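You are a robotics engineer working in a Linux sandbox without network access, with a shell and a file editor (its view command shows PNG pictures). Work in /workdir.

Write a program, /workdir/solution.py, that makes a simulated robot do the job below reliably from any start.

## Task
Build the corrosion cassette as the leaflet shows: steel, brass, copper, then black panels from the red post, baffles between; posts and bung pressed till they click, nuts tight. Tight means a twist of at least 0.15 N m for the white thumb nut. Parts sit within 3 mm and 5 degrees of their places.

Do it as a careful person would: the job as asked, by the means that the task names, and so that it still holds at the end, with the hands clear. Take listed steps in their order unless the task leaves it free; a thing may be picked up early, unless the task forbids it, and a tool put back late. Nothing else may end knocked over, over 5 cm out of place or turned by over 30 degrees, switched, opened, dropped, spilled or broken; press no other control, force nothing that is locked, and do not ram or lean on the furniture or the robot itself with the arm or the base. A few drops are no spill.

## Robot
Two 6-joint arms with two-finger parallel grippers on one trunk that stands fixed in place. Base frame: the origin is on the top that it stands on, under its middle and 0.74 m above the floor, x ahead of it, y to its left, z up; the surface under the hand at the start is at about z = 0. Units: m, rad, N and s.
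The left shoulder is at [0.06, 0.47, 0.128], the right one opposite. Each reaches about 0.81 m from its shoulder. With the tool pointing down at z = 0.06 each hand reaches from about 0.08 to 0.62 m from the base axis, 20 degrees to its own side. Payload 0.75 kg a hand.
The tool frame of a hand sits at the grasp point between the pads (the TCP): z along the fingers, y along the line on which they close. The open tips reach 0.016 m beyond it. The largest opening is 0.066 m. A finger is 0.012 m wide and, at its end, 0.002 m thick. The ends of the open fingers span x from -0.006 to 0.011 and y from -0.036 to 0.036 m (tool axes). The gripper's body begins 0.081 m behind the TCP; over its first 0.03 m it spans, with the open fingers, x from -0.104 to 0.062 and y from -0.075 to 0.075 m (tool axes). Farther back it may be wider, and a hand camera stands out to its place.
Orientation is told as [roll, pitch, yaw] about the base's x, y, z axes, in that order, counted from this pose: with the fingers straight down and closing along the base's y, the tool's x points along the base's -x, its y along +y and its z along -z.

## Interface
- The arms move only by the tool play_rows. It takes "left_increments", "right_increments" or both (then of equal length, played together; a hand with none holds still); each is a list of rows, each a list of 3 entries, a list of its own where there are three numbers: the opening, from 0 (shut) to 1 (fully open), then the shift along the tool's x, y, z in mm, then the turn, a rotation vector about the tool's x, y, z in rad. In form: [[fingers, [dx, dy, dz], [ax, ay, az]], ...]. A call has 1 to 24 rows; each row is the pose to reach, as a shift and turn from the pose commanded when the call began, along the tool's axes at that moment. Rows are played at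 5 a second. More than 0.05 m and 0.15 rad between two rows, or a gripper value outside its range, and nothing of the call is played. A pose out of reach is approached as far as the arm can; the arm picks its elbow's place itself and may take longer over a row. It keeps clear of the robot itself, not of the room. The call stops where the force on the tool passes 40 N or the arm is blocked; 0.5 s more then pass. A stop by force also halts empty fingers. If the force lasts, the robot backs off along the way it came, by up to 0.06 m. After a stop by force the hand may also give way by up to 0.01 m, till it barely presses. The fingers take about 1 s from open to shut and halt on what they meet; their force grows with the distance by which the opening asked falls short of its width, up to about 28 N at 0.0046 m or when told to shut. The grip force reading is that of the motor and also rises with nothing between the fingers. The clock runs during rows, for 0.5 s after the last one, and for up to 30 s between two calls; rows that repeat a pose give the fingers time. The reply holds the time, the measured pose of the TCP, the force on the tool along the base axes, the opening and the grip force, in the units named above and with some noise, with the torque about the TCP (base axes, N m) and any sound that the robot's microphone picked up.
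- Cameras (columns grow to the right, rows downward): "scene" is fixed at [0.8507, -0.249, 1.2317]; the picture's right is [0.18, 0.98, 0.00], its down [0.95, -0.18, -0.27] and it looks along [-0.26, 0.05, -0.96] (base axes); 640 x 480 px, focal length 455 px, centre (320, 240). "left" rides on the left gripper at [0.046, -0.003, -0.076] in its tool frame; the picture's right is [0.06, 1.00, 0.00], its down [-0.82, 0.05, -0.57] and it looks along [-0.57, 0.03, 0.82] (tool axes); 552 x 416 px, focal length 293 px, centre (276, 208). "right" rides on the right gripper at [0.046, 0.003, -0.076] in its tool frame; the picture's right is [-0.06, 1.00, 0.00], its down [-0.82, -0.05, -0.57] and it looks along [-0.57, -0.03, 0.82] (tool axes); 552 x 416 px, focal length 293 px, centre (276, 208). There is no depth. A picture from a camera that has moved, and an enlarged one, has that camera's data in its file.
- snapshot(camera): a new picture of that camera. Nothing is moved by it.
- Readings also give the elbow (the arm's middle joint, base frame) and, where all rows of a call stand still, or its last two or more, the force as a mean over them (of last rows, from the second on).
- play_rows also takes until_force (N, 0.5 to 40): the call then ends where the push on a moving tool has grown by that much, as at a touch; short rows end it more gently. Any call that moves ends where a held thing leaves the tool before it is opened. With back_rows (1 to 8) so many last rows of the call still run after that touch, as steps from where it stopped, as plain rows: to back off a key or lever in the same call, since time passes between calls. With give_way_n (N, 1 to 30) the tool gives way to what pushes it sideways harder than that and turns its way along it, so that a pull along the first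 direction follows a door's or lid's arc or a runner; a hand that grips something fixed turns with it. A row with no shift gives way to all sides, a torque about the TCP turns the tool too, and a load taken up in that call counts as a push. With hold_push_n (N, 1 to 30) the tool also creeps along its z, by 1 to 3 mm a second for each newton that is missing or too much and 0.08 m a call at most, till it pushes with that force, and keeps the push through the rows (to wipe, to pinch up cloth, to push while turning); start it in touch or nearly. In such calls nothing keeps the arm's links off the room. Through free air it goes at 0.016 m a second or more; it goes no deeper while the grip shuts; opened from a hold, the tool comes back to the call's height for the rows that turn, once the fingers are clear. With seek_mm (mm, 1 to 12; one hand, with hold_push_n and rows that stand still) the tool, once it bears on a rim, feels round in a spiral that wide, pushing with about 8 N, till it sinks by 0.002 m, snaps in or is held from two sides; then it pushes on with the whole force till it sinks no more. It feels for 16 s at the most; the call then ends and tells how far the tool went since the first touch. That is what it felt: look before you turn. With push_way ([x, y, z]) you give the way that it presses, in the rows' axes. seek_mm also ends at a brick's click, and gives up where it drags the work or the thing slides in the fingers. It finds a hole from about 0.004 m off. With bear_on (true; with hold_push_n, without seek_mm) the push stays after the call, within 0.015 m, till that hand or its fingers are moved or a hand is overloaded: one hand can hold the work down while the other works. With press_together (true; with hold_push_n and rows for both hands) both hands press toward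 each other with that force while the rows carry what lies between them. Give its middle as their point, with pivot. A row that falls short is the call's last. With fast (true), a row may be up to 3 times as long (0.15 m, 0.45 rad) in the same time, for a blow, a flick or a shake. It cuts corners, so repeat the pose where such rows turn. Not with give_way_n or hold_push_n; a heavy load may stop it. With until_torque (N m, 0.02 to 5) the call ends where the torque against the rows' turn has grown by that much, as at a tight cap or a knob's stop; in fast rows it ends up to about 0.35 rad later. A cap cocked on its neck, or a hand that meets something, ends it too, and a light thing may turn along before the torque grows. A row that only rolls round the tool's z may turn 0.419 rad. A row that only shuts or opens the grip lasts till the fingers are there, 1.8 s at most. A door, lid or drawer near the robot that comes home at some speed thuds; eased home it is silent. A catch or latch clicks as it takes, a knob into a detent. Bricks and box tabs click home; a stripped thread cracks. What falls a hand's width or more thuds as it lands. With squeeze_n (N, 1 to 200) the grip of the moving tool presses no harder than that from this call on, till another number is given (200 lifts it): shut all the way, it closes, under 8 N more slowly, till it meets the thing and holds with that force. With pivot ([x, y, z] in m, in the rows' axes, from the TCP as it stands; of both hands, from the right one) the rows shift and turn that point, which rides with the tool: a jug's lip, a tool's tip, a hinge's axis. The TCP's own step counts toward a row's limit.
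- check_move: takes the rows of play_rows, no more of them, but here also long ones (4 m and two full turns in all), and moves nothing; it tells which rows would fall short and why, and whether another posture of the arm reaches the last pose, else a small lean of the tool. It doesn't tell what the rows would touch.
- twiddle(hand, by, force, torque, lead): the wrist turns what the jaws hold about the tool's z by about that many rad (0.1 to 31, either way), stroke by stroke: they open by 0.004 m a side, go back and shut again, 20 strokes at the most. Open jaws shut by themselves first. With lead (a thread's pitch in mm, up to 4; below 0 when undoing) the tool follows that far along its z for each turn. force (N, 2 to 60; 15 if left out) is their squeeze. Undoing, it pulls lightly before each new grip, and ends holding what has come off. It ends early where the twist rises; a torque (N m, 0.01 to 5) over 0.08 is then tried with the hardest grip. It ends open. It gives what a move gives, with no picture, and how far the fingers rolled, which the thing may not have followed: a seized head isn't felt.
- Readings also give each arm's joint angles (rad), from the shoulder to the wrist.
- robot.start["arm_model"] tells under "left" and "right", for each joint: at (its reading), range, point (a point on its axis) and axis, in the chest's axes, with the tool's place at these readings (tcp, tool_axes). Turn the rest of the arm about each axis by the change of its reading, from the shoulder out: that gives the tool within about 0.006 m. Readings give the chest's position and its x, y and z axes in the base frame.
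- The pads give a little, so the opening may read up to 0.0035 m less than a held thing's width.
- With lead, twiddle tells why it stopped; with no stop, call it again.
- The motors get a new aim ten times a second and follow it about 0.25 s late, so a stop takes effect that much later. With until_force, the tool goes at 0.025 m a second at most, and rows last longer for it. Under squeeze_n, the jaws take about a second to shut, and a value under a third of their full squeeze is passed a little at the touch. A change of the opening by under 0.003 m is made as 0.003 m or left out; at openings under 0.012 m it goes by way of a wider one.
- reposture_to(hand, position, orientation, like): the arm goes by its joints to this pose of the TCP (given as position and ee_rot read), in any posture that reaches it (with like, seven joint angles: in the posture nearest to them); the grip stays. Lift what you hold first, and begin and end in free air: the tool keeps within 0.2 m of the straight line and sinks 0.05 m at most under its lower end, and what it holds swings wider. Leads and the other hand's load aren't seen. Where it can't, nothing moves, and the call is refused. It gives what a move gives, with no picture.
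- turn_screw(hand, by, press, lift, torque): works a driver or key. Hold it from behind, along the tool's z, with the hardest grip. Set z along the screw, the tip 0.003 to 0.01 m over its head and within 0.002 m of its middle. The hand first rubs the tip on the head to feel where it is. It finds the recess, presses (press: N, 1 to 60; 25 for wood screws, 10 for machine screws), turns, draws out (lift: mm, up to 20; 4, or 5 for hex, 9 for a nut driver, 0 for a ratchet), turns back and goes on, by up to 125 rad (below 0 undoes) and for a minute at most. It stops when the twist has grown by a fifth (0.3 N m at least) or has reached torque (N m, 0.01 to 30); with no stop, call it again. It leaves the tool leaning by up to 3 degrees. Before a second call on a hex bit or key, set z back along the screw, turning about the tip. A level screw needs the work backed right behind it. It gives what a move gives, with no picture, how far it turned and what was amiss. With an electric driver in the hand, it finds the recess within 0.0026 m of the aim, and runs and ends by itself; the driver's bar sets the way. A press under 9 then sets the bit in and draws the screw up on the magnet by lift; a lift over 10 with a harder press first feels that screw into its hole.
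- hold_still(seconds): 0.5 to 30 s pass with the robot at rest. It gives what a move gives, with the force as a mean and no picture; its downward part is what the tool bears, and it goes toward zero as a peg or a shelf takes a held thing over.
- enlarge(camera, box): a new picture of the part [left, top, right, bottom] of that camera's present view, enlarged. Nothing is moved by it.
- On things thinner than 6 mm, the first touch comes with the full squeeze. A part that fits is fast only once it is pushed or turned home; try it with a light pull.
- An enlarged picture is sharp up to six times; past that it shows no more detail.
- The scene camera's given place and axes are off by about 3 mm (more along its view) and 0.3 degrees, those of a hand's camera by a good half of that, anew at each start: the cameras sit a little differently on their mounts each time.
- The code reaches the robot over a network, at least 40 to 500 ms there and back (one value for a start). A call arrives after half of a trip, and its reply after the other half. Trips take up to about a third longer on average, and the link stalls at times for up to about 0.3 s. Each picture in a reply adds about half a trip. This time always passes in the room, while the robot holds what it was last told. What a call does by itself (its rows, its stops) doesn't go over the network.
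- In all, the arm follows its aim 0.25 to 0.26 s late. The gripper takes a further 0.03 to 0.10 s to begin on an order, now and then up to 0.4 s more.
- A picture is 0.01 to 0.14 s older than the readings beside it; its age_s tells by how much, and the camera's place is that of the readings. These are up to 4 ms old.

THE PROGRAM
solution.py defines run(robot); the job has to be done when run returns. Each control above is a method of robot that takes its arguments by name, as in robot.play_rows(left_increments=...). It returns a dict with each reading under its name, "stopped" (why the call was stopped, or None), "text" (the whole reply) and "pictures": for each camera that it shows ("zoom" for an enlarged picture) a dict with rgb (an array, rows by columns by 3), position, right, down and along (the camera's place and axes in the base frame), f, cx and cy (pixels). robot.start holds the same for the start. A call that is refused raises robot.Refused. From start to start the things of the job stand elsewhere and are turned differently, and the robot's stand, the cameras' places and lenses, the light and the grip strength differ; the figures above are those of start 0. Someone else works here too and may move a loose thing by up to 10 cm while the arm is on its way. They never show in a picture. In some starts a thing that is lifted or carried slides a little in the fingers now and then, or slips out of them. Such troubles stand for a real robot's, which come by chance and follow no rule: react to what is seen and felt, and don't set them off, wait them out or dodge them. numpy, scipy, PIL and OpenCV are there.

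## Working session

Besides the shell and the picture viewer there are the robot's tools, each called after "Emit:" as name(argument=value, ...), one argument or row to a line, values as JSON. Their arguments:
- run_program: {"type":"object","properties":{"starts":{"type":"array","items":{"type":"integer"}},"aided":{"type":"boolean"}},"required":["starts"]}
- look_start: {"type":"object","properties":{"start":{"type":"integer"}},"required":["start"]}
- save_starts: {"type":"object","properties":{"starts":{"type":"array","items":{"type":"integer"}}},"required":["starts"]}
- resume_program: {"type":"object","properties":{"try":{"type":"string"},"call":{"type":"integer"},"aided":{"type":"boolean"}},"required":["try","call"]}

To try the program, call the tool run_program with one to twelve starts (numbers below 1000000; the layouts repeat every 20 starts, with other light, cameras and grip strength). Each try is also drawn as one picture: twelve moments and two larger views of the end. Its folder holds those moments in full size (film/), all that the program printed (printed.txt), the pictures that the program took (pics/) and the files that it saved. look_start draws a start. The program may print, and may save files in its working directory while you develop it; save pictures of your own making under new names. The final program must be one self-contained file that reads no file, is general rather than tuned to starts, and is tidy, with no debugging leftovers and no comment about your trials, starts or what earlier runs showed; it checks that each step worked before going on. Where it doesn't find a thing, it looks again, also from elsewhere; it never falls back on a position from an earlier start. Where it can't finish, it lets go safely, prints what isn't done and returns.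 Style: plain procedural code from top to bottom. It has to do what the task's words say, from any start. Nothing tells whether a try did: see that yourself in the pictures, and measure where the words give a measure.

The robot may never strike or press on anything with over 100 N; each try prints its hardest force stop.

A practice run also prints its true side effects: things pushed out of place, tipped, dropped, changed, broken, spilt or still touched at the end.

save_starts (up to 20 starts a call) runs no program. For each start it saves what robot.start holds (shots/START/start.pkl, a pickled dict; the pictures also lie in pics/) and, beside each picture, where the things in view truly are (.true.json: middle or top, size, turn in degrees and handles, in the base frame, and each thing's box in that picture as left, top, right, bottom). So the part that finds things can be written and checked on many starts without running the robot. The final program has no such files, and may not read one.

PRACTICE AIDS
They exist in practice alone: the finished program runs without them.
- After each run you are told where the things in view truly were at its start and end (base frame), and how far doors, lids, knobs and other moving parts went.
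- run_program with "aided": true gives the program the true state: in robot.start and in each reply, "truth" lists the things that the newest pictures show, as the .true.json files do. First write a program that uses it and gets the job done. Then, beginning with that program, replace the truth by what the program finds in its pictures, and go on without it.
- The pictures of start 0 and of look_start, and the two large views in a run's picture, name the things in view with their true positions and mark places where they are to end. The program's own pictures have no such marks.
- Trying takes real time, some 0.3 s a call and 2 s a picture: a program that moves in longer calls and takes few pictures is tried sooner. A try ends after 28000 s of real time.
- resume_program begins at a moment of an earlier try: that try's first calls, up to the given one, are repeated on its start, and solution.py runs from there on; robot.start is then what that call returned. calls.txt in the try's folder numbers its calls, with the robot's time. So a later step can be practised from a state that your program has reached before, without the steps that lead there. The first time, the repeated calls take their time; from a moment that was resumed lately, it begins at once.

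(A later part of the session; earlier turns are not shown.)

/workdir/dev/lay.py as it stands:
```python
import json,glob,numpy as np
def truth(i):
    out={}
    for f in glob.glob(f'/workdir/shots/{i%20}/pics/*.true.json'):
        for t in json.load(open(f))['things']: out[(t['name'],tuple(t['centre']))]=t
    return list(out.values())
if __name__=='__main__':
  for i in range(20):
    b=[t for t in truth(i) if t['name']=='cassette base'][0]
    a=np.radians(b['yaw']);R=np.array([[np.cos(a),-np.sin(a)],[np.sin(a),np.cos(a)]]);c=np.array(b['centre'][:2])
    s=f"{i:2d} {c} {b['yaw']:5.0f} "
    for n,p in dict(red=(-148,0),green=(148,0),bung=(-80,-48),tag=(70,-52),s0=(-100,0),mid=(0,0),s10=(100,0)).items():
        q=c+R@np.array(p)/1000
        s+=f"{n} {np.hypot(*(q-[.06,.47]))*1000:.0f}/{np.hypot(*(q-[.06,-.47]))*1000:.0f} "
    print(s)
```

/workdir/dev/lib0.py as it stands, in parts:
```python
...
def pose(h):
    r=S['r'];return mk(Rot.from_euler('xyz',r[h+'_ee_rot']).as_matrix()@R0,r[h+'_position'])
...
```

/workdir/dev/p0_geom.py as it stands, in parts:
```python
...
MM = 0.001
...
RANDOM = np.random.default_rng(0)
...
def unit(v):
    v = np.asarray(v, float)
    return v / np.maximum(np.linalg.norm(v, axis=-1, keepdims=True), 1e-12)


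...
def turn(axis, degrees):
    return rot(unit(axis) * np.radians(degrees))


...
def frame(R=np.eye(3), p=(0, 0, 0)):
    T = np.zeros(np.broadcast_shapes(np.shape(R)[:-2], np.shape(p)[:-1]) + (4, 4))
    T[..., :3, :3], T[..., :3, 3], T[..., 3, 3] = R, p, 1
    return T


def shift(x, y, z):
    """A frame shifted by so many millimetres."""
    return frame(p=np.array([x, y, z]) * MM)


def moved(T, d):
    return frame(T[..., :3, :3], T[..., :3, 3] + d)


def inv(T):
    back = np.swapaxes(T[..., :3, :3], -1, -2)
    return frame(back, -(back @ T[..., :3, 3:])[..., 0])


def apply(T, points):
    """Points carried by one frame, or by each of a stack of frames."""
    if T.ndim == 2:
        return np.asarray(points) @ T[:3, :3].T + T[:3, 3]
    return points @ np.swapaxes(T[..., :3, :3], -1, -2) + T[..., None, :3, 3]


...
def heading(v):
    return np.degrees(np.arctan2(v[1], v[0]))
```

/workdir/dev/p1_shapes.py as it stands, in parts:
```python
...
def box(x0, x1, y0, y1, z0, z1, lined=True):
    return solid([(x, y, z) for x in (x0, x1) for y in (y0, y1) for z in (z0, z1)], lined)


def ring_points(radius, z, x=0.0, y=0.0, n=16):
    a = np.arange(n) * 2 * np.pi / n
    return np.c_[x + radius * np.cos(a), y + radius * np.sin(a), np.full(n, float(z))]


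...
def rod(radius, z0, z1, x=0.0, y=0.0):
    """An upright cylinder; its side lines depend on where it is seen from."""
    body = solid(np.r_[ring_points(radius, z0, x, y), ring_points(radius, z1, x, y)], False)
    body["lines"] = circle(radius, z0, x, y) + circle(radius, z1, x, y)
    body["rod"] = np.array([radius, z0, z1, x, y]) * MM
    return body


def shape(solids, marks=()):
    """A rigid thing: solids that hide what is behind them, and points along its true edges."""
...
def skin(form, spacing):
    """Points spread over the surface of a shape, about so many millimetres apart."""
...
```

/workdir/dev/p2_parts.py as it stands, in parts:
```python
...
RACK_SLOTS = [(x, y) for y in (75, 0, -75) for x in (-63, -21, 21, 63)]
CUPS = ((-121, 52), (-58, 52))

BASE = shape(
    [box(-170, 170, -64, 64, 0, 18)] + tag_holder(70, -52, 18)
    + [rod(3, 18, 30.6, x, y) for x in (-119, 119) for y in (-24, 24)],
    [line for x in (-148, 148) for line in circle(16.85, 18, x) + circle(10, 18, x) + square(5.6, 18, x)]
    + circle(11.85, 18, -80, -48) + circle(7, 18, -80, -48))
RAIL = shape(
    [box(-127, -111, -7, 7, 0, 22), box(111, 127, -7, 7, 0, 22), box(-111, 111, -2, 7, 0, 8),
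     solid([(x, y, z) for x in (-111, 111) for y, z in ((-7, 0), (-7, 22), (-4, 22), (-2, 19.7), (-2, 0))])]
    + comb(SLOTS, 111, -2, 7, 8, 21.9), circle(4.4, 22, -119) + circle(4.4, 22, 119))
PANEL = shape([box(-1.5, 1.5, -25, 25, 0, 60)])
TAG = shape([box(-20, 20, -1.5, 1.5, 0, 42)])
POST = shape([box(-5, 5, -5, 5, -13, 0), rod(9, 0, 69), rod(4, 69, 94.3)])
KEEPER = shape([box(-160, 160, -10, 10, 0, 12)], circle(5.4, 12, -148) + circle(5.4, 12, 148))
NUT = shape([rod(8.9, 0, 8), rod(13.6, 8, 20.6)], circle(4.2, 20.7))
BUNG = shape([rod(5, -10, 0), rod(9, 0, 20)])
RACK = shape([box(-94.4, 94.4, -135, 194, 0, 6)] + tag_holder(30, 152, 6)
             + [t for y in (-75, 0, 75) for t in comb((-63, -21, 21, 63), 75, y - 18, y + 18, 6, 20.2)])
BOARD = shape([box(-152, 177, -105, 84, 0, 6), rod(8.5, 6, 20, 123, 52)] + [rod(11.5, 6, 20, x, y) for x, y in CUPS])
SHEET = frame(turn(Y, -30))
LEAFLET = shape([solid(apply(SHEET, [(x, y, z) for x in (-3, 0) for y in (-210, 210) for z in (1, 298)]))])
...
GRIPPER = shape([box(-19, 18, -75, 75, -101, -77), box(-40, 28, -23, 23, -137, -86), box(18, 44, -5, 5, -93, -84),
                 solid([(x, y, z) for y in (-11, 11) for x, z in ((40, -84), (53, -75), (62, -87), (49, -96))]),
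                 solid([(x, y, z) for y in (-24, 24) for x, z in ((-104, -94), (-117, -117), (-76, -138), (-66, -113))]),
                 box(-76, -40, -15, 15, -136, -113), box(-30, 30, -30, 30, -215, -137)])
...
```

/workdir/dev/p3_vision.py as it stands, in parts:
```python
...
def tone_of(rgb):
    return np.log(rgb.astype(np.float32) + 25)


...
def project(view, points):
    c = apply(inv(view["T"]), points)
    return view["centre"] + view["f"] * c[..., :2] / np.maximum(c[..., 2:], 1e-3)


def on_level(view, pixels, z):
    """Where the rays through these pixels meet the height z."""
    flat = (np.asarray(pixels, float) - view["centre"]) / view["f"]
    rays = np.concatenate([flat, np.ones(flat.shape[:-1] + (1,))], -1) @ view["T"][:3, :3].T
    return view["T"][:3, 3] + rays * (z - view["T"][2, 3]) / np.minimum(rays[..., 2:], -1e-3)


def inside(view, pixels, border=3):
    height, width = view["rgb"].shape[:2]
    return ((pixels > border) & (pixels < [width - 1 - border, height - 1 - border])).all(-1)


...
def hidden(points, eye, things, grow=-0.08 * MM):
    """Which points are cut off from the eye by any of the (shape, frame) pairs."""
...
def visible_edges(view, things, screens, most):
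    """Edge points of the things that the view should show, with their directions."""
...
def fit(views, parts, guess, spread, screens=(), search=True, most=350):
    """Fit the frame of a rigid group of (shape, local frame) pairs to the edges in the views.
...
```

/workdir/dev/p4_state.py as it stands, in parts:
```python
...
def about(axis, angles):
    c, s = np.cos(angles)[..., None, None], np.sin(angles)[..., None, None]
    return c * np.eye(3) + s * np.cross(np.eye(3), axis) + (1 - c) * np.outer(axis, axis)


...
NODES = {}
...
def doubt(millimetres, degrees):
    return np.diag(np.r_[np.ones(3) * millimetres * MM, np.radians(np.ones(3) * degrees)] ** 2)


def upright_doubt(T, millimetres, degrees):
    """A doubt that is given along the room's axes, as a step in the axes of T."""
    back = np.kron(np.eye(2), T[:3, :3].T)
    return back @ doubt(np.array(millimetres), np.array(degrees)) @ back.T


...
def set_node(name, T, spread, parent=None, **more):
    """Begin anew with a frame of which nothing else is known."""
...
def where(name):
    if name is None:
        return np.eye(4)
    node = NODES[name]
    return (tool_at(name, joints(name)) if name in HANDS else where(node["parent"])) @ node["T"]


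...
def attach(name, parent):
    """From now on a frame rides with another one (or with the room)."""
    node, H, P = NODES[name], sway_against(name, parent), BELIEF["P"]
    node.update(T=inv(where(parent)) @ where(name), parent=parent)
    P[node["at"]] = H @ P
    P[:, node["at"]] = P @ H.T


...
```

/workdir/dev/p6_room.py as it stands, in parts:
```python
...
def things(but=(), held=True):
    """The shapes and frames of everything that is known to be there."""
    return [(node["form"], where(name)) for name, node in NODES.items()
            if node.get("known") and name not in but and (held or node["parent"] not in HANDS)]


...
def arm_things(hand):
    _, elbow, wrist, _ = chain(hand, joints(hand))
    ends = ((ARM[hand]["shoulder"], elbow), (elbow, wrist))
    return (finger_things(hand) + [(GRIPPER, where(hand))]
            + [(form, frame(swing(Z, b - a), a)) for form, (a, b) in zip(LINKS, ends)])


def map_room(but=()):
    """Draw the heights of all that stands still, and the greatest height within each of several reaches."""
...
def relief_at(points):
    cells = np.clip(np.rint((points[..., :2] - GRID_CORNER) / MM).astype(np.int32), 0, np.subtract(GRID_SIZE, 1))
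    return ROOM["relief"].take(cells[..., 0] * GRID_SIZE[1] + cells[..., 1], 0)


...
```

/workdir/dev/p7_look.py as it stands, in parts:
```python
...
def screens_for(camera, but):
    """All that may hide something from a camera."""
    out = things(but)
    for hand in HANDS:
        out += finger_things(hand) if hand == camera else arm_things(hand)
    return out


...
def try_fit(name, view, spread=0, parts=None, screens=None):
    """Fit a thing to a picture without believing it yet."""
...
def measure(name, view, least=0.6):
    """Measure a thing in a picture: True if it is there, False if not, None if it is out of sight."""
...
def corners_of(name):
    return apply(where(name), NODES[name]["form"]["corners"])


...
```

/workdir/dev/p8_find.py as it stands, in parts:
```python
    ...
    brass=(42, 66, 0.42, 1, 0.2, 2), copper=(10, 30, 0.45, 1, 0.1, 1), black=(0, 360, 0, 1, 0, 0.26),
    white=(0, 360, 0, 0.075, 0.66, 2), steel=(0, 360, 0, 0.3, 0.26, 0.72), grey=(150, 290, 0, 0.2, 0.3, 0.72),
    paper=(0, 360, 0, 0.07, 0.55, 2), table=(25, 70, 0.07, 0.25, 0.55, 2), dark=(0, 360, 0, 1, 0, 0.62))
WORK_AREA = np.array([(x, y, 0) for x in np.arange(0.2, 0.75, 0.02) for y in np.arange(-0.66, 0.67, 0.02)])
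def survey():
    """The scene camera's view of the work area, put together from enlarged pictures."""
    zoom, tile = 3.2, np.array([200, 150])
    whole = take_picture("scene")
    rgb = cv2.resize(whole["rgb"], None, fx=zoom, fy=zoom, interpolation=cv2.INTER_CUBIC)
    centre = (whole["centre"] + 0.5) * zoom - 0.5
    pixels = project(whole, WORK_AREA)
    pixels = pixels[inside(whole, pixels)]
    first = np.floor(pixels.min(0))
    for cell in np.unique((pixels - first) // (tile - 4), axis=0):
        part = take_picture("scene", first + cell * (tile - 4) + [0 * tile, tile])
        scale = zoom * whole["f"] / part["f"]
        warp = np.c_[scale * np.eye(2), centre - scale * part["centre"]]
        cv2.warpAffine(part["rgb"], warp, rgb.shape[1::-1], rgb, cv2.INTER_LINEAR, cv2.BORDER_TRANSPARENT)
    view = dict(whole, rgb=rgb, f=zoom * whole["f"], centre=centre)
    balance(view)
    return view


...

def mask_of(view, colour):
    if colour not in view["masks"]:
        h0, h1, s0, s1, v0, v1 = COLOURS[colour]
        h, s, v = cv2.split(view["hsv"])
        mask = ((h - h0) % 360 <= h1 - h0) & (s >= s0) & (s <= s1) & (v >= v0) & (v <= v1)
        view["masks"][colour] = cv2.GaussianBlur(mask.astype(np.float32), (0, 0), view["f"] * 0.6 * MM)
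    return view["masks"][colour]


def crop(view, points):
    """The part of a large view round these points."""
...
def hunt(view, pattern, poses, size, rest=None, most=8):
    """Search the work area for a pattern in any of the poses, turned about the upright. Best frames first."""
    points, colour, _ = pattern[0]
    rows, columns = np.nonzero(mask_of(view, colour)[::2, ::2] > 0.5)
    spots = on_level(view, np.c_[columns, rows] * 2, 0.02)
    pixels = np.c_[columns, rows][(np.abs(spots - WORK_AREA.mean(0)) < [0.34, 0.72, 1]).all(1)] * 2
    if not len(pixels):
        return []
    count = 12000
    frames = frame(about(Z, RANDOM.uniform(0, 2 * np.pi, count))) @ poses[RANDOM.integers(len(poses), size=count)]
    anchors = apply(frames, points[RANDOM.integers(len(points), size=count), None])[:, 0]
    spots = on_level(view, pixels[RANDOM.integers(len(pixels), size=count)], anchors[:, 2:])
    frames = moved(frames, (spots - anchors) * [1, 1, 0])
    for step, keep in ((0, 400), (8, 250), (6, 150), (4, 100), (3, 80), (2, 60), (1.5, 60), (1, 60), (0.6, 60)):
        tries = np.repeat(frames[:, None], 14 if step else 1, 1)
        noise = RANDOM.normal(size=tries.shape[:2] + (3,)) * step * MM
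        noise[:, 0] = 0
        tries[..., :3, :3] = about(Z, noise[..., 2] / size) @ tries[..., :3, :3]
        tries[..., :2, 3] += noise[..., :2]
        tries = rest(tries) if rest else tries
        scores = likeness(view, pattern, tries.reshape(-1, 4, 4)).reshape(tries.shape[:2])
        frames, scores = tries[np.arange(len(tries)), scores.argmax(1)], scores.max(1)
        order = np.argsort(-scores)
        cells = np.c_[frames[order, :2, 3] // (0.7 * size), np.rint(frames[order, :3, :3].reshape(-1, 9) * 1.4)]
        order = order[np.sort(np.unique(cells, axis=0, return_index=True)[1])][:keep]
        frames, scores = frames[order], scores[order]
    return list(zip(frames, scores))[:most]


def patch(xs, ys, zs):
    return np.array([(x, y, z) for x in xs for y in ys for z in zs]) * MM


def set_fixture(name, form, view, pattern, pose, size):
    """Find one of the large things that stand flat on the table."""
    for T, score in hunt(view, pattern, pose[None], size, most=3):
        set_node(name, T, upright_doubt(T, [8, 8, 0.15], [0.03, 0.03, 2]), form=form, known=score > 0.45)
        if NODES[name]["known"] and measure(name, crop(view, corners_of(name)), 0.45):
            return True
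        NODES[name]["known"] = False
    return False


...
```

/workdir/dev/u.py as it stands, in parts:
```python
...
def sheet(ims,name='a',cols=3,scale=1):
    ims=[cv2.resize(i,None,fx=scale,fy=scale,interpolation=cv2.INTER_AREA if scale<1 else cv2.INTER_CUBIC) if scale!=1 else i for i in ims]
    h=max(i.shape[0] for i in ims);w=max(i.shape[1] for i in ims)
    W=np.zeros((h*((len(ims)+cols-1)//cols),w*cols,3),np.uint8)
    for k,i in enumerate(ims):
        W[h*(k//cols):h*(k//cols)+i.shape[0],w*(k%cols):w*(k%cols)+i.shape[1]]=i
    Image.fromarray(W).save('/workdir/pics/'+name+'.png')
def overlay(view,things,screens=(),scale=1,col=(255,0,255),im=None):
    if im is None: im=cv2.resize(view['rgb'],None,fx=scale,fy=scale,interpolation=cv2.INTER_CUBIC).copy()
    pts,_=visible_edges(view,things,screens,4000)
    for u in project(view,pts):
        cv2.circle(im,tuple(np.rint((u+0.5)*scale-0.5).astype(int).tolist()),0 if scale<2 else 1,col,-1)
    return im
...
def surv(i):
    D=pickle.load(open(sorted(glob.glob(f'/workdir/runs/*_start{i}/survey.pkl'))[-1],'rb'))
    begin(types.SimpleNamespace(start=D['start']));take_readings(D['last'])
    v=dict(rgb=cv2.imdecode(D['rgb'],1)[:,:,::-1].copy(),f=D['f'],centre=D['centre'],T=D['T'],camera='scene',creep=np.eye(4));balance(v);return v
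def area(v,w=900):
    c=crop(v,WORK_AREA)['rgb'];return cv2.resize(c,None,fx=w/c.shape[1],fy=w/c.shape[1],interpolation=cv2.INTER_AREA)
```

View /workdir/pics/a.png

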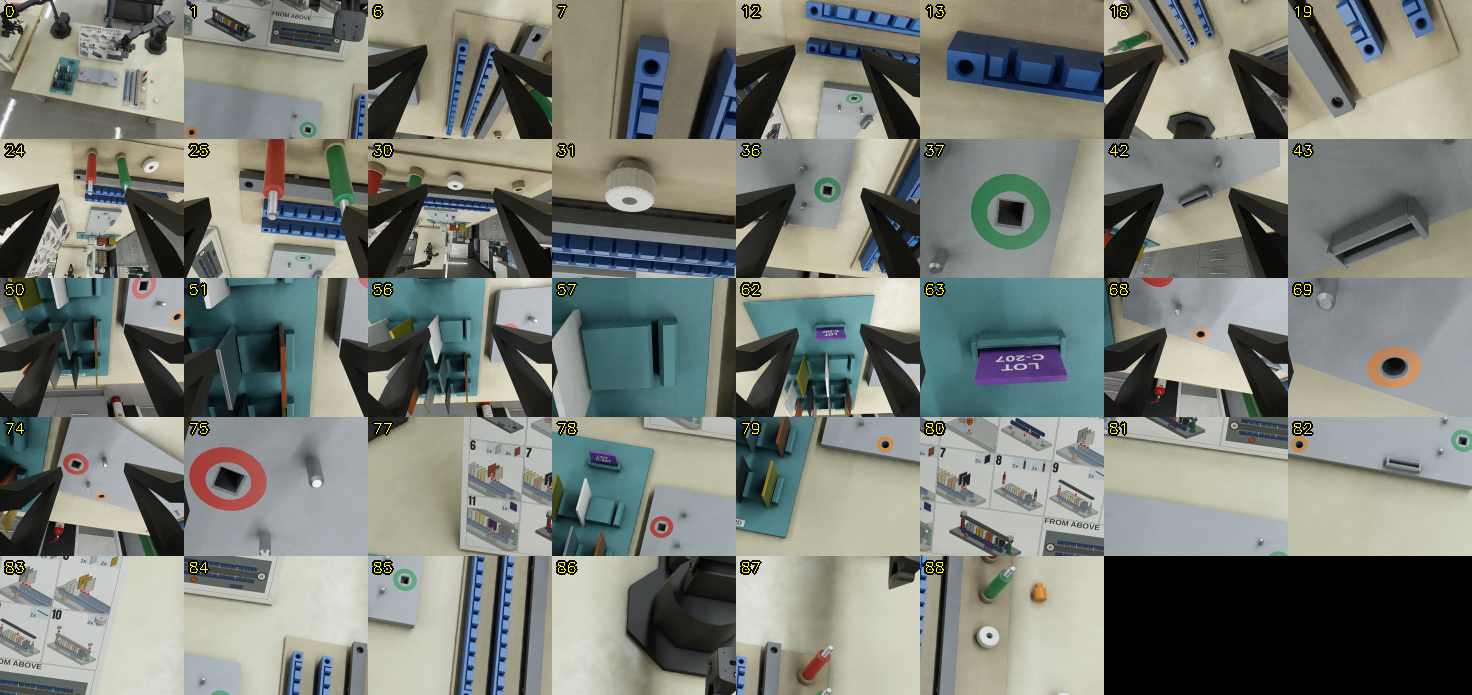

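```bash
cd /workdir/dev; python3 - <<'EOF'
import re
s=open('p2_parts.py').read()
s=s.replace("CUPS = ((-121, 52), (-58, 52))","CUPS = ((-120.6, 52), (-58.6, 52))")
s=s.replace("BOARD = shape([box(-152, 177, -105, 84, 0, 6), rod(8.5, 6, 20, 123, 52)]","BOARD = shape([box(-160.3, 169, -104.4, 84.6, 0, 6), rod(8.5, 6, 20, 123, 52)]")
open('p2_parts.py','w').write(s)
s=open('p1_shapes.py').read()
s+='''

def gap_to(form, points):
    """About how far points are from a shape; below zero they are inside."""
    points = points.astype(np.float32)
    return np.min([(points @ body["planes"][:, :3].T.astype(np.float32) + body["planes"][:, 3].astype(np.float32)).max(-1)
                   for body in form["solids"]], 0)
'''
open('p1_shapes.py','w').write(s)
EOF
cat > p5z_kinds.py <<'EOF'


# ---------------------------------------------------------------- how each kind of part can lie and be held

def grips_at(sites, closings, width, tilts, way=-Z, beyond=8, cost=0.0):
    """Tool frames in a part's frame: pads on a site, closing along a line, tilted about that line."""
    out = []
    for site in sites:
        for y in closings:
            for tilt in tilts:
                z = turn(y, tilt) @ way
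                G = frame(np.c_[np.cross(y, z), y, z], np.array(site) * MM) @ shift(-3, 0, beyond - 16)
                out.append((G, width * MM, cost + (min(abs(tilt), 180 - abs(tilt)) / 60) ** 2))
    return out


def kind_of(form, symmetry, rolls, depth, grips, drop=0, awkward=0):
    """rolls: the ways it may lie; depth: how far it goes into its place; drop: from how high it may be let go."""
    points = skin(form, 7)
    grips = [g for g in grips if gap_to(GRIPPER, apply(inv(g[0]), points)).min() > 6 * MM]
    frames, widths, costs = (np.array(column) for column in zip(*grips))
    low, high = points.min(0), points.max(0)
    return dict(form=form, skin=points, middle=(low + high) / 2, size=(high - low).max() / 2,
                turns=frame(about(Z, np.arange(symmetry) * 2 * np.pi / symmetry)),
                rests=np.array([frame(turn(axis, degrees)) for axis, degrees in rolls]),
                depth=depth * MM, drop=drop * MM, awkward=awkward, grips=frames, widths=widths, costs=costs)


TILTS = range(-60, 61, 15)
STEEP = range(-90, 91, 15)
UPRIGHT, ON_SIDE, ON_OTHER_SIDE, ON_HEAD = ((X, degrees) for degrees in (0, 90, -90, 180))
KINDS = dict(
    bung=kind_of(BUNG, 24, (ON_SIDE, ON_HEAD, UPRIGHT), 10, grips_at([(0, 0, 11)], [Y], 18, range(-150, 151, 15), beyond=6),
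                 awkward=8),
    rail=kind_of(RAIL, 1, (UPRIGHT, ON_SIDE, ON_OTHER_SIDE, ON_HEAD), 14, [
        grip for x, cost in ((10, 0), (30, 2)) for sites in [[(-x, 0, 13), (x, 0, 13)]] for grip in
        grips_at(sites, [Y, -Y], 14, [*TILTS, 150, 180, -150], cost=cost)
        + [g for way in (Y, -Y) for g in grips_at(np.subtract(sites, [0, 0, 2]), [Z, -Z], 22, (-30, 0, 30), way, 4, cost + 2)]]),
    panel=kind_of(PANEL, 2, ((Y, 90),), 14, grips_at([(0, 0, 50)], [X], 3, TILTS)
                  + grips_at([(0, -13, 50), (0, 13, 50)], [X], 3, STEEP, cost=0.3)
                  + grips_at([(0, 0, 30)], [Y], 50, (-90, 90), beyond=1.5, cost=4)),
    post=kind_of(POST, 4, (ON_SIDE, UPRIGHT), 13, [
        grip for z, cost in ((58, 0), (40, 0.5), (22, 1)) for grip in
        grips_at([(0, 0, z)], [turn(Z, a) @ Y for a in range(0, 90, 15)], 18, STEEP, beyond=7, cost=cost)]),
    keeper=kind_of(KEEPER, 2, (UPRIGHT, ON_SIDE), 26, [
        grip for x, cost in ((0, 0), (15, 0.7), (30, 2.5)) for sites in [[(-x, 0, 7.5), (x, 0, 7.5)]] for grip in
        grips_at(sites, [Y], 20, TILTS, beyond=6.5, cost=cost)
        + [g for way in (Y, -Y) for g in grips_at(np.subtract(sites, [0, 0, 1.5]), [Z], 12, (-30, 0, 30), way, 6, cost + 2)]], drop=4),
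    nut=kind_of(NUT, 24, (UPRIGHT, ON_HEAD, ON_SIDE), 14, grips_at([(0, 0, 14.5)], [Y], 27, range(-180, 180, 15), beyond=6),
                awkward=8),
    tag=kind_of(TAG, 1, (ON_SIDE, ON_OTHER_SIDE), 14, grips_at([(x, 0, 35) for x in (-12, 0, 12)], [Y, -Y], 3, STEEP, beyond=6)
                + grips_at([(0, 0, 35)], [X, -X], 40, (-15, 0, 15), beyond=6, cost=0.5)
                + grips_at([(0, 0, 21)], [X, -X], 40, (-90, 90), beyond=1.5, cost=4), drop=5))
EOF
python3 - <<'EOF'
s=open('/workdir/dev/p8_find.py').read()
s=s.replace('''    white=(0, 360, 0, 0.075, 0.66, 2), steel=(0, 360, 0, 0.3, 0.26, 0.72), grey=(150, 290, 0, 0.2, 0.3, 0.72),
''','''    white=(0, 360, 0, 0.115, 0.86, 2), steel=(0, 360, 0, 0.3, 0.26, 0.72), grey=(0, 360, 0, 0.11, 0.2, 0.68),
''')
s=s.replace('''        cv2.warpAffine(part["rgb"], warp, rgb.shape[1::-1], rgb, cv2.INTER_LINEAR, cv2.BORDER_TRANSPARENT)
''','''        x0, y0, x1, y1 = np.r_[warp[:, 2], warp[:, 2] + scale * np.array(part["rgb"].shape[1::-1])].clip(0).astype(int)
        gain = rgb[y0:y1, x0:x1].mean((0, 1)) / part["rgb"].mean((0, 1))
        evened = (part["rgb"] * gain).clip(0, 255).astype(np.uint8)
        cv2.warpAffine(evened, warp, rgb.shape[1::-1], rgb, cv2.INTER_LINEAR, cv2.BORDER_TRANSPARENT)
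''')
i=s.index('def set_fixture')
s=s[:i]+'''def set_fixture(name, form, view, pattern, size):
    """Find one of the large things that stand flat on the table; of its likely places the edges decide."""
    hits, fits = hunt(view, pattern, np.eye(4)[None], size, most=4), []
    for T, score in hits:
        if score > max(0.4, hits[0][1] - 0.2):
            set_node(name, T, upright_doubt(T, [8, 8, 0.15], [0.03, 0.03, 2]), form=form, known=False)
            fits.append((score + try_fit(name, crop(view, corners_of(name)))["share"], T))
    if not fits:
        return False
    T = max(fits, key=lambda pair: pair[0])[1]
    set_node(name, T, upright_doubt(T, [8, 8, 0.15], [0.03, 0.03, 2]))
    NODES[name]["known"] = bool(measure(name, crop(view, corners_of(name)), 0.45))
    return NODES[name]["known"]


def find_fixtures(view):
    """Find the base by its rings, the two boards by their colours and the leaflet by its paper."""
    base = [(ring_points(13.4, 18, -148) * MM, "red", 1), (ring_points(13.4, 18, 148) * MM, "green", 1),
            (ring_points(9.4, 18, -80, -48) * MM, "orange", 1), (patch(range(-120, 121, 30), (-55, 0, 55), [18]), "table", -1)]
    rim = np.r_[patch((-88, 88), range(-120, 190, 20), [6]), patch(range(-80, 81, 20), (188,), [6])]
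    beyond = np.r_[patch((-104, 104), range(-120, 190, 20), [0]), patch(range(-80, 81, 20), (-146, 204), [0])]
    rack = [(rim, "teal", 2), (beyond, "teal", -2), (patch((18, 30, 42), [152], (30, 42)), "purple", 0.7)]
    board = [(patch([x], [y], range(28, 85, 6)), colour, 1) for (x, y), colour in zip(CUPS, ("red", "green"))]
    board += [(patch(range(-135, 136, 15), (-6, 6), [26]), "table", -1), (patch(range(-135, 136, 15), (-6, 6), [26]), "blue", -1)]
    border = np.r_[patch([0], (-205, 205), range(10, 290, 20)), patch([0], range(-200, 201, 20), (6, 292))]
    beyond = np.r_[patch([0], (-220, 220), range(10, 200, 20)), patch([0], range(-200, 201, 20), (-14,))]
    leaflet = [(apply(SHEET, border), "paper", 2), (apply(SHEET, beyond), "table", 1),
               (apply(SHEET, patch([0], range(45, 190, 20), (25, 40, 55))), "dark", 1)]
    wanted = (("base", BASE, base, 0.15), ("rack", RACK, rack, 0.15), ("board", BOARD, board, 0.1), ("leaflet", LEAFLET, leaflet, 0.2))
    return all([is_known(name) or set_fixture(name, form, view, pattern, size) for name, form, pattern, size in wanted])


def is_known(name):
    return NODES.get(name, {}).get("known", False)


def add_part(name, kind, colour, parent=None, T=np.eye(4), spread=doubt(1, 1)):
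    set_node(name, T, spread, parent, kind=KINDS[kind], form=KINDS[kind]["form"], colour=colour, known=bool(parent))


def let_rest(kind, frames):
    """Lower or raise frames of a part until it rests on what is there."""
    points = apply(frames, kind["skin"][::len(kind["skin"]) // 60 + 1])
    lowest = apply(frames, kind["form"]["corners"])[..., 2].min(-1)
    rise = np.maximum((relief_at(points)[..., 0] * MM - points[..., 2]).max(-1), -lowest)
    return moved(frames, rise[..., None] * Z)


def without_known(view, colour):
    """The view with a colour wiped where the leaflet, an arm or a known thing of that colour stands."""
    mask = mask_of(view, colour).copy()
    names = [name for name, node in NODES.items() if is_known(name) and (node.get("colour") == colour or name == "leaflet")]
    covers = [(NODES[name]["form"], where(name)) for name in names] + arm_things("left") + arm_things("right")
    outlines = [apply(T, body["corners"]) for form, T in covers for body in form["solids"]]
    for ring, x, y in (("red", -148, 0), ("green", 148, 0), ("orange", -80, -48)):
        if ring == colour:
            outlines.append(apply(where("base"), ring_points(17 if y == 0 else 12, 18, x, y) * MM))
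    for corners in outlines:
        hull = cv2.convexHull(np.rint(project(view, corners)).astype(np.int32))
        cv2.fillConvexPoly(mask, hull, 0)
        cv2.polylines(mask, [hull], True, 0, 5)
    return dict(view, masks={colour: mask})


def find_loose(name, view):
    """Search the whole work area for a part, lying in any way. Its colour tells where to look, its edges decide."""
    node = NODES[name]
    kind, colour, node["known"] = node["kind"], node["colour"], False
    map_room()
    points = kind["skin"][::len(kind["skin"]) // 70 + 1]
    reach = np.abs(kind["skin"] - kind["middle"]).max(0)
    body, halo = (kind["middle"] + (points - kind["middle"]) * (1 + more * MM / reach) for more in (-1, 8))
    wiped = without_known(view, colour)
    hits = [hit for pose in kind["rests"] for hit in hunt(wiped, [(body, colour, 1), (halo, colour, -0.5)], pose[None],
                                                         kind["size"], lambda frames: let_rest(kind, frames), 1)]
    hits = [(T, score) for T, score in hits if score > max(0.15, max(score for _, score in hits) - 0.25)]
    fits, close = [], None
    for T, score in sorted(hits, key=lambda hit: -hit[1]):
        middle = apply(T, kind["middle"])
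        if close is None or not inside(close, project(close, middle), 20):
            close = picture_of("scene", apply(T, kind["form"]["corners"]), 0.02)
        for spin in (0, 180):
            guess = frame(turn(Z, spin), middle) @ moved(T, -middle)
            spread = upright_doubt(guess, [2.5, 2.5, 2], np.degrees(np.array([1.5, 1.5, 3]) * MM / kind["size"]).clip(1.5, 12))
            set_node(name, inv(where("scene lens")) @ guess, spread, "scene lens")
            found = try_fit(name, close)
            fits.append((found["share"] * (found["count"] > 25) + 0.3 * score, guess, spread, close))
    if fits:
        _, guess, spread, close = max(fits, key=lambda entry: entry[0])
        set_node(name, guess, spread + upright_doubt(guess, [4, 4, 0], [0, 0, 0]))
        node["known"] = bool(measure(name, close, 0.5))
    return node["known"]


PANEL_LOOKS = dict(steel=(170, 0.2, 0.33), brass=(54, 0.68, 0.47), copper=(20, 0.78, 0.22), black=(174, 0.17, 0.11),
                   white=(75, 0.08, 0.72))
PANEL_ORDER = ("steel", "steel", "white", "brass", "brass", "white", "copper", "copper", "white", "black", "black")


def colour_code(hsv):
    hue, saturation, value = np.moveaxis(np.asarray(hsv, float), -1, 0)
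    return np.stack([saturation * np.cos(np.radians(hue)) / 0.14, saturation * np.sin(np.radians(hue)) / 0.14,
                     np.log(value + 0.02) / 0.33], -1)


def note_colour(name, view):
    """Keep the colour that a panel shows in a view, and whether its edges are there."""
    eye, T = view["T"][:3, 3], where(name)
    side = np.sign(apply(inv(T), eye)[0])
    points = apply(T, patch([1.5 * side], range(-20, 21, 5), range(25, 56, 5)))
    points = points[inside(view, project(view, points)) & ~hidden(points, eye, screens_for(view["camera"], [name]), 2 * MM)]
    weight = len(points) * abs(unit(eye - T[:3, 3]) @ T[:3, 0]) / 20
    if len(points) > 5:
        x, y = np.rint(project(view, points)).astype(int).T
        NODES[name]["looks"].append((np.median(colour_code(view["hsv"][y, x]), 0), weight + 0.01))


def sort_panels():
    """Give the kit's eleven colours to the slots of the rack that match them best; one slot is empty."""
    names = [f"panel {k}" for k in range(len(RACK_SLOTS))]
    costs = np.zeros((len(names), len(names)))
    for row, name in zip(costs, names):
        codes, weights = zip(*NODES[name]["looks"] or [(np.zeros(3), 1)])
        code, there = np.average(codes, 0, weights), np.mean(NODES[name]["shares"] or [0.5])
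        row[:-1] = [((code - colour_code(PANEL_LOOKS[colour])) ** 2).sum() for colour in PANEL_ORDER]
        row[-1] = 30 * there
    for name, column in zip(names, linear_sum_assignment(costs)[1]):
        NODES[name].update(colour=(*PANEL_ORDER, None)[column], known=column < len(PANEL_ORDER))
    return costs


def find_parts(view):
    """Note the parts that stand in their holders, and search for those that lie loose."""
    leaning = doubt([0.4, 1.5, 0.1], [0.5, 1.5, 0.7])
    for k, (x, y) in enumerate(RACK_SLOTS):
        add_part(f"panel {k}", "panel", None, "rack", shift(x, y, 6), leaning)
        NODES[f"panel {k}"].update(looks=[], shares=[])
    for k in range(len(RACK_SLOTS)):
        note_colour(f"panel {k}", view)
        NODES[f"panel {k}"]["shares"].append(try_fit(f"panel {k}", crop(view, corners_of(f"panel {k}")))["share"])
    sort_panels()
    add_part("tag", "tag", "purple", "rack", shift(30, 152, 6), doubt([0.7, 0.4, 0.1], [1.5, 0.5, 0.7]))
    add_part("keeper", "keeper", "grey", "board", shift(0, 0, 14), doubt([1.5, 1.5, 0.2], [0.3, 0.1, 0.5]))
    for colour, (x, y) in zip(("red", "green"), CUPS):
        add_part(colour + " post", "post", colour, "board", shift(x, y, 20), doubt([0.5, 0.5, 0.2], [1, 1, 3]))
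    for name in ("keeper", "red post", "green post", "tag"):
        NODES[name]["known"] = measure(name, crop(view, corners_of(name)), 0.45) is not False
    for name, colour in (("rail 1", "blue"), ("rail 2", "blue"), ("nut 1", "white"), ("nut 2", "white"), ("bung", "orange")):
        add_part(name, name.split()[0], colour)
        find_loose(name, view)
'''
s=s.replace('''    spots = on_level(view, pixels[RANDOM.integers(len(pixels), size=count)], anchors[:, 2:])
    frames = moved(frames, (spots - anchors) * [1, 1, 0])
''','''    pixels = pixels[RANDOM.integers(len(pixels), size=count)]
    for _ in range(3 if rest else 1):
        frames[:, :2, 3] = (on_level(view, pixels, anchors[:, 2:] + frames[:, 2:3, 3]) - anchors)[:, :2]
        frames = rest(frames) if rest else frames
''').replace("    count = 12000\n","    count = min(12000, 1000 + 4 * len(pixels))\n")
open('/workdir/dev/p8_find.py','w').write(s)
EOF
cat > t14.py <<'EOF'
exec(open('u.py').read())
from lay import truth
import time
for k,v in KINDS.items(): print(k,len(v['grips']),len(v['skin']),end='; ')
print()
ims=[]
for i in map(int,sys.argv[1:]):
    t=time.time();v=surv(i)
    picture_of=lambda cam,pts,m=0:crop(v,pts)
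    print(i,find_fixtures(v),round(time.time()-t,1),end=' ');find_parts(v)
    print(''.join((NODES[f'panel {k}']['colour'] or '--')[:2]+' ' for k in range(12)),[n for n in NODES if 'kind' in NODES[n] and not NODES[n]['known']],round(time.time()-t,1),np.round([NODES[f'panel {k}']['shares'][0] for k in range(12)],1))
    for n in('rail 1','rail 2','nut 1','nut 2','bung'):
        T=where(n);print('   ',n,np.round(T[:3,3]*1e3),'up',np.round(T[:3,2],2),round(heading(T[:3,0])),end='')
    print()
    c=crop(v,np.concatenate([corners_of(n) for n in NODES if 'kind' in NODES[n] and is_known(n)]))
    im=overlay(c,things());ims.append(cv2.resize(im,None,fx=760/im.shape[1],fy=760/im.shape[1],interpolation=cv2.INTER_AREA))
sheet(ims,'a',2)
EOF
python3 t14.py 0 1 2 3 4 5 6 7 8 9
```

```text
bung 21 46; rail 126 440; panel 37 72; post 234 119; keeper 73 474; nut 24 69; tag 88 49; 
0 True 2.0 wh br wh -- wh bl bl co co st st br  ['panel 3', 'nut 1', 'nut 2'] 12.1 [0.9 0.9 0.9 0.3 1.  0.9 1.  0.9 0.8 1.  0.9 1. ]
    rail 1 [576. 210.   6.] up [0. 0. 1.] -2    rail 2 [510. 254.  28.] up [-0.01  0.04 -1.  ] -180    nut 1 [812.  17.  14.] up [-0.96 -0.28  0.  ] -74    nut 2 [801.  12.   0.] up [0. 0. 1.] -173    bung [700. 319.   9.] up [ 0.03 -0.09  1.  ] -48
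1 True 2.2 wh br wh -- wh bl st co co st bl br  ['panel 3', 'nut 1', 'nut 2'] 12.7 [0.9 0.9 1.  0.4 0.9 0.9 1.  0.9 0.9 1.  0.9 0.9]
    rail 1 [507. 175.  27.] up [ 0.   -0.01 -1.  ] -180    rail 2 [474. 413.  -0.] up [ 0. -0.  1.] 174    nut 1 [701. 123.  21.] up [ 0. -0. -1.] 46    nut 2 [700. 124.  21.] up [-0.  0. -1.] -151    bung [319. 320.   9.] up [ 0.42 -0.04  0.9 ] -148
2 True 1.9 wh br wh -- wh bl st co co st bl br  ['panel 3', 'nut 1', 'nut 2'] 12.5 [1.  0.9 1.  0.2 1.  0.8 1.  1.  1.  1.  1.  1. ]
    rail 1 [469. 127.  28.] up [ 0. -0. -1.] 0    rail 2 [278. 324.  21.] up [ 0.01 -0.02 -1.  ] 15    nut 1 [800. -46.  14.] up [-1.    0.03  0.  ] -92    nut 2 [800. -46.  14.] up [-1.   -0.01  0.  ] -89    bung [618. -89.   9.] up [0.16 0.2  0.97] -35
3 True 1.9 wh br wh -- wh bl st co co st bl br  ['panel 3', 'nut 1', 'nut 2'] 12.4 [1.  0.9 0.9 0.4 1.  0.9 0.9 0.9 1.  0.9 0.9 0.9]
    rail 1 [467. 107.  27.] up [ 0.02 -0.04 -1.  ] 178    rail 2 [ 590. -161.   -0.] up [ 0.01 -0.    1.  ] 68    nut 1 [654.  83.  14.] up [1.   0.03 0.  ] 92    nut 2 [653.  -9.  14.] up [0.99 0.11 0.  ] 97    bung [622.  71.  12.] up [ 0.49 -0.82  0.29] 31
4 True 1.7 wh br wh -- wh bl st co co st bl br  ['panel 3', 'nut 1', 'nut 2'] 11.8 [0.9 0.9 1.  0.4 0.9 0.9 0.9 0.9 0.9 1.  0.9 0.9]
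    rail 1 [510. 269.  28.] up [ 0.01  0.02 -1.  ] 180    rail 2 [510. 228.  28.] up [-0.   -0.03 -1.  ] -180    nut 1 [792. 169.   0.] up [0. 0. 1.] 39    nut 2 [793. 169.   0.] up [0. 0. 1.] 41    bung [664. 270.  16.] up [ 0.11 -0.21  0.97] -74
5 True 1.8 wh br wh -- wh bl st co co st bl br  ['panel 3', 'nut 1', 'nut 2'] 11.8 [0.9 0.9 0.9 0.1 0.9 0.9 0.9 0.9 0.9 1.  0.9 0.9]
    rail 1 [633. 121.  21.] up [-0.03 -0.   -1.  ] -96    rail 2 [514. 326.  28.] up [ 0.   -0.05 -1.  ] 180    nut 1 [644. 482.  14.] up [-0.04 -1.    0.  ] -2    nut 2 [713. 394.   0.] up [0. 0. 1.] 142    bung [670. 479.   9.] up [0.12 0.01 0.99] -104
6 True 2.2 wh br wh -- wh bl st co co st bl br  ['panel 3', 'nut 1', 'nut 2'] 12.6 [0.9 0.8 0.8 0.1 0.9 0.8 0.9 0.8 0.8 0.9 0.8 0.9]
    rail 1 [468. 234.  28.] up [ 0.   -0.01 -1.  ] 0    rail 2 [468. 276.  28.] up [ 0.   -0.02 -1.  ] 0    nut 1 [660. 497.  21.] up [-0. -0. -1.] -34    nut 2 [661. 497.  21.] up [ 0.  0. -1.] 146    bung [623. 260.  15.] up [ 0.32  0.94 -0.14] 161
7 True 2.0 wh br wh -- wh bl st co co st bl br  ['panel 3', 'nut 1', 'nut 2'] 13.6 [1.  0.9 0.9 0.1 1.  1.  1.  0.9 1.  1.  1.  1. ]
    rail 1 [478. 220.  28.] up [ 0.02  0.11 -0.99] -179    rail 2 [474. 267.  26.] up [ 0.03 -0.02 -1.  ] -179    nut 1 [765. 238.   0.] up [0. 0. 1.] -122    nut 2 [ 691. -541.   21.] up [-0.  0. -1.] -111    bung [624. 203.   9.] up [0.07 0.14 0.99] -22
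8 True 2.0 wh br wh -- wh bl st co co st bl br  ['panel 3', 'nut 1', 'nut 2'] 12.8 [0.9 0.9 1.  0.3 0.9 0.9 1.  0.8 1.  1.  1.  1. ]
    rail 1 [388. 127.   6.] up [ 0.02 -0.02  1.  ] -79    rail 2 [514. 275.   6.] up [-0.    0.01  1.  ] 0    nut 1 [711. 385.  21.] up [-0.  0. -1.] -127    nut 2 [711. 384.  21.] up [-0.  0. -1.] -130    bung [642.  58.  10.] up [ 0.03 -0.14  0.99] -26
9 True 2.0 wh br wh -- wh bl st co co st bl br  ['panel 3', 'nut 1', 'nut 2'] 12.6 [0.9 0.9 1.  0.4 0.9 0.9 0.9 0.9 0.9 0.9 0.9 0.9]
    rail 1 [513. 230.   6.] up [0.   0.03 1.  ] 0    rail 2 [516. 281.  14.] up [-0.   -0.99 -0.11] -180    nut 1 [ 818. -658.    0.] up [0. 0. 1.] 41    nut 2 [ 819. -658.    0.] up [0. 0. 1.] -46    bung [440. 439.  20.] up [-0.13  0.38 -0.92] 82
```

```bash
cd /workdir/dev; cat > t15.py <<'EOF'
exec(open('u.py').read())
ims=[]
for i in (0,3,6,7):
    v=surv(i);m=mask_of(v,'white')
    v2=dict(v,rgb=(v['rgb']*(1-m[...,None])*.8+m[...,None]*[255,0,255]).astype(np.uint8));ims.append(area(v2,600))
sheet(ims,'a',2)
EOF
python3 t15.py
```

```text
(no output)
```

View /workdir/pics/a.png

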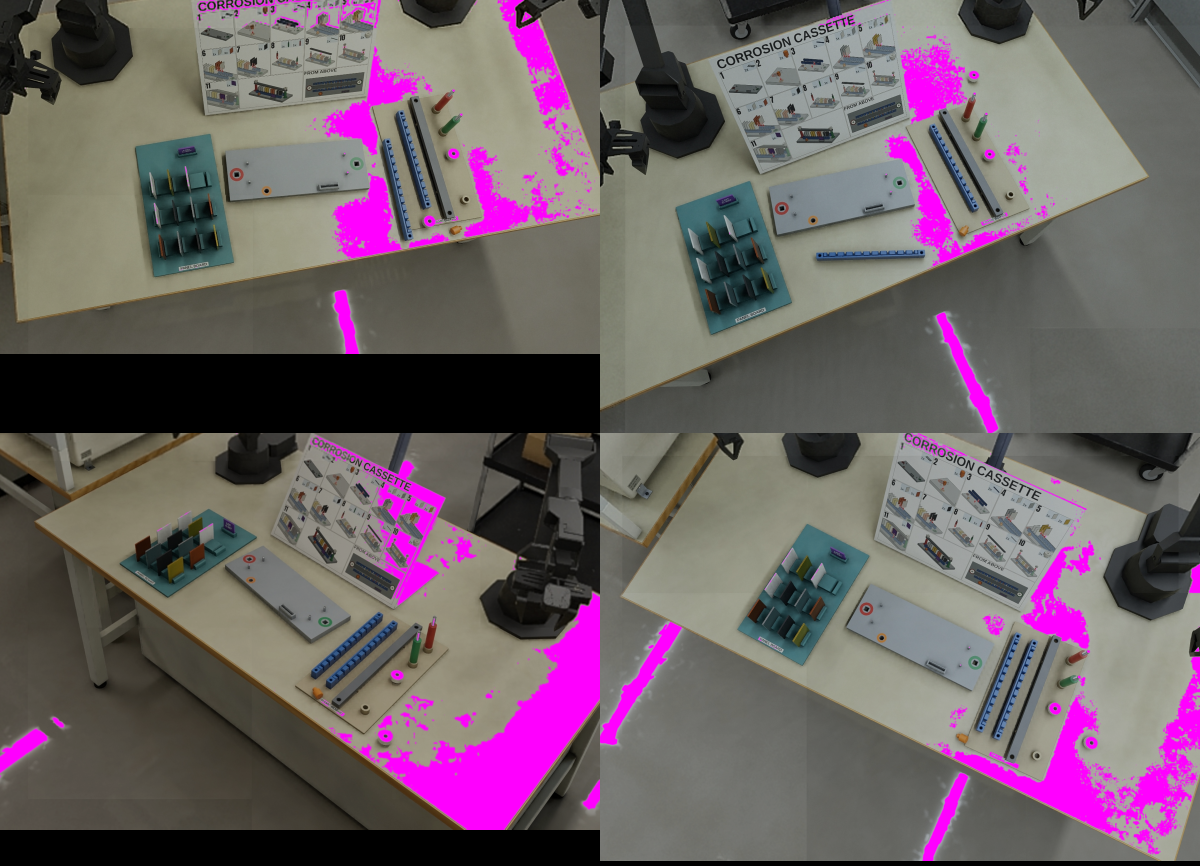

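```bash
cd /workdir/dev; python3 - <<'EOF'
s=open('p8_find.py').read()
s=s.replace("white=(0, 360, 0, 0.115, 0.86, 2)","white=(0, 360, 0, 0.11, 0.6, 2)")
s=s.replace('''        view["masks"][colour] = cv2.Gauss''','''        if colour in ("white", "steel", "grey"):
            mask &= stands_out(view)
        view["masks"][colour] = cv2.Gauss''')
s=s.replace('''def mask_of(view, colour):''','''def stands_out(view):
    """Where a view differs from its surroundings in tint or brightness."""
    small = cv2.resize(view["rgb"], None, fx=0.25, fy=0.25, interpolation=cv2.INTER_AREA)
    around = cv2.resize(cv2.medianBlur(small, 2 * int(view["f"] * 8 * MM) + 1), view["rgb"].shape[1::-1])
    red, green, blue = cv2.split(cv2.GaussianBlur(tone_of(view["rgb"]) - tone_of(around), (0, 0), 1.2))
    return (np.abs(blue - red) > 0.035) | (np.abs(green) > 0.13)


def mask_of(view, colour):''')
a=s.index('def find_loose');b=s.index('PANEL_LOOKS =')
s=s[:a]+'''def explained(view, form, T):
    """The share of the edges in and round a thing's outline that the thing accounts for."""
    points = project(view, visible_edges(view, [(form, T)], [], 3000)[0])
    if len(points) < 10:
        return 0.0
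    tone = cv2.GaussianBlur(view["tone"], (0, 0), 0.9)
    slope = np.hypot(*(np.abs(cv2.Sobel(tone, -1, *order)).max(2) for order in ((1, 0), (0, 1)))) / 8
    region = cv2.fillConvexPoly(np.zeros(slope.shape, np.uint8), cv2.convexHull(np.rint(points).astype(np.int32)), 1)
    y, x = np.nonzero(cv2.dilate(region, np.ones((9, 9))) & (slope > 0.015))
    weights = np.minimum(slope[y, x], 0.08)
    return weights @ np.exp(-0.5 * (cKDTree(points).query(np.c_[x, y])[0] / 2) ** 2) / (weights.sum() + 0.1)


def find_loose(name, view):
    """Search the whole work area for a part, lying in any way. Its colour tells where to look, its edges decide."""
    node = NODES[name]
    kind, colour, node["known"] = node["kind"], node["colour"], False
    map_room()
    points = kind["skin"][::len(kind["skin"]) // 70 + 1]
    reach = np.abs(kind["skin"] - kind["middle"]).max(0)
    body, halo = (kind["middle"] + (points - kind["middle"]) * (1 + more * MM / reach) for more in (-1, 8))
    wiped, hits, fits = without_known(view, colour), [], []
    for rank, pose in enumerate(kind["rests"]):
        found = hunt(wiped, [(body, colour, 1), (halo, colour, -0.6)], pose[None], kind["size"], lambda T: let_rest(kind, T), 60)
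        spots = np.array([apply(T, kind["middle"]) for T, _ in found])
        hits += [(T, score - 0.05 * (rank > 0)) for k, (T, score) in enumerate(found)
                 if (np.linalg.norm(spots[:k] - spots[k], axis=1) > 0.02).all()][:4]
    for T, score in hits:
        middle, part = apply(T, kind["middle"]), crop(view, apply(T, kind["form"]["corners"]))
        for spin in (0, 180) if score > max(0.1, max(score for _, score in hits) - 0.22) else ():
            guess = frame(turn(Z, spin), middle) @ moved(T, -middle)
            spread = upright_doubt(guess, [2.5, 2.5, 1.5], np.degrees(np.array([1.5, 1.5, 3]) * MM / kind["size"]).clip(1, 9))
            guess, _, share, _ = fit([part], [(kind["form"], np.eye(4))], guess, spread, things())
            fits.append((share * explained(part, kind["form"], guess) + 0.5 * score, guess, spread))
    for _, guess, spread in sorted(fits, key=lambda entry: -entry[0])[:2]:
        set_node(name, inv(where("scene lens")) @ guess, spread, "scene lens")
        if measure(name, picture_of("scene", corners_of(name)), 0.55):
            attach(name, None)
            node["known"] = True
            break
    return node["known"]


'''+s[b:]
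s=s.replace('''    return float''','''    return float''')
s=s.replace("spots = on_level(view, np.c_[columns, rows] * 2, 0.02)","spots = on_level(view, np.c_[columns, rows] * 2, 0.01)")
open('p8_find.py','w').write(s)
s=open('t14.py').read()
s=s.replace(",np.round([NODES[f'panel {k}']['shares'][0] for k in range(12)],1))",")").replace("print('   ',n,np.round(T[:3,3]*1e3),'up',np.round(T[:3,2],2),round(heading(T[:3,0])),end='')","print(' ',n,np.round(T[:3,3]*1e3).astype(int),round(T[2,2],1),round(heading(T[:3,0])) if 'r' in n else '',end='')")
open('t14.py','w').write(s)
EOF
python3 t14.py 0 1 2 3 4 5 6 7 8 9
```

```text
bung 21 46; rail 126 440; panel 37 72; post 234 119; keeper 73 474; nut 24 69; tag 88 49; 
0 True 2.1 wh bl wh -- br bl wh co co st st br  ['panel 3'] 16.4
  rail 1 [511 269   6] 1.0 0  rail 2 [578 211   6] 1.0 -2  nut 1 [518 368   5] 1.0   nut 2 [671 262   5] 1.0   bung [702 319  11] 1.0 
1 True 2.1 wh br wh -- wh bl st co co st bl br  ['panel 3'] 17.1
  rail 1 [508 173   5] 1.0 0  rail 2 [475 411  -1] 1.0 174  nut 1 [514 271   5] 1.0   nut 2 [520 358  -2] 1.0   bung [320 318  10] 0.9 
2 True 2.1 wh br wh -- wh bl st co co st bl br  ['panel 3'] 18.6
  rail 1 [276 326  -3] 1.0 -166  rail 2 [468 130   5] 1.0 0  nut 1 [475 227   5] 1.0   nut 2 [576  78   3] 1.0   bung [618 -86   7] 1.0 
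3 True 1.8 wh br wh -- wh bl st co co st bl br  ['panel 3', 'nut 2'] 16.8
  rail 1 [ 589 -162   -2] 1.0 69  rail 2 [461 119   7] 1.0 -1  nut 1 [469 218   6] 1.0   nut 2 [790 -78   0] 1.0   bung [626  62  16] 0.9 
4 True 1.8 wh br wh -- wh bl st co co st bl br  ['panel 3'] 15.8
  rail 1 [511 233   5] 1.0 0  rail 2 [531 275   6] 1.0 0  nut 1 [640 161  -2] 1.0   nut 2 [517 374   5] 1.0   bung [665 266  16] 1.0 
5 True 2.2 wh br wh -- wh bl st co co st bl br  ['panel 3'] 18.1
  rail 1 [511 330   6] 1.0 0  rail 2 [630 126   0] 1.0 -96  nut 1 [518 427   5] 1.0   nut 2 [391 526  -1] 1.0   bung [668 484   9] 1.0 
6 True 1.9 wh br wh -- wh bl st co co st bl br  ['panel 3'] 16.9
  rail 1 [467 276   5] 1.0 0  rail 2 [467 234   4] 1.0 0  nut 1 [621 449  -2] 1.0   nut 2 [473 374   5] 1.0   bung [624 267  12] 0.4 
7 True 2.1 wh br wh -- wh bl st co co st bl br  ['panel 3'] 16.8
  rail 1 [488 230   5] 1.0 1  rail 2 [468 272   5] 1.0 1  nut 1 [473 370   7] 1.0   nut 2 [508 474  -1] 1.0   bung [626 207  25] -1.0 
8 True 1.9 wh br wh -- wh bl st co co st bl br  ['panel 3'] 15.6
  rail 1 [389 127   6] 1.0 -79  rail 2 [515 274   6] 1.0 0  nut 1 [449 458  -2] 1.0   nut 2 [522 374   5] 1.0   bung [644  58  10] 1.0 
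9 True 1.9 wh br wh -- wh bl st co co st bl br  ['panel 3'] 15.0
  rail 1 [514 270   6] 1.0 0  rail 2 [514 228   6] 1.0 0  nut 1 [593 475  -1] 1.0   nut 2 [521 369   6] 1.0   bung [444 438  10] 1.0 
```

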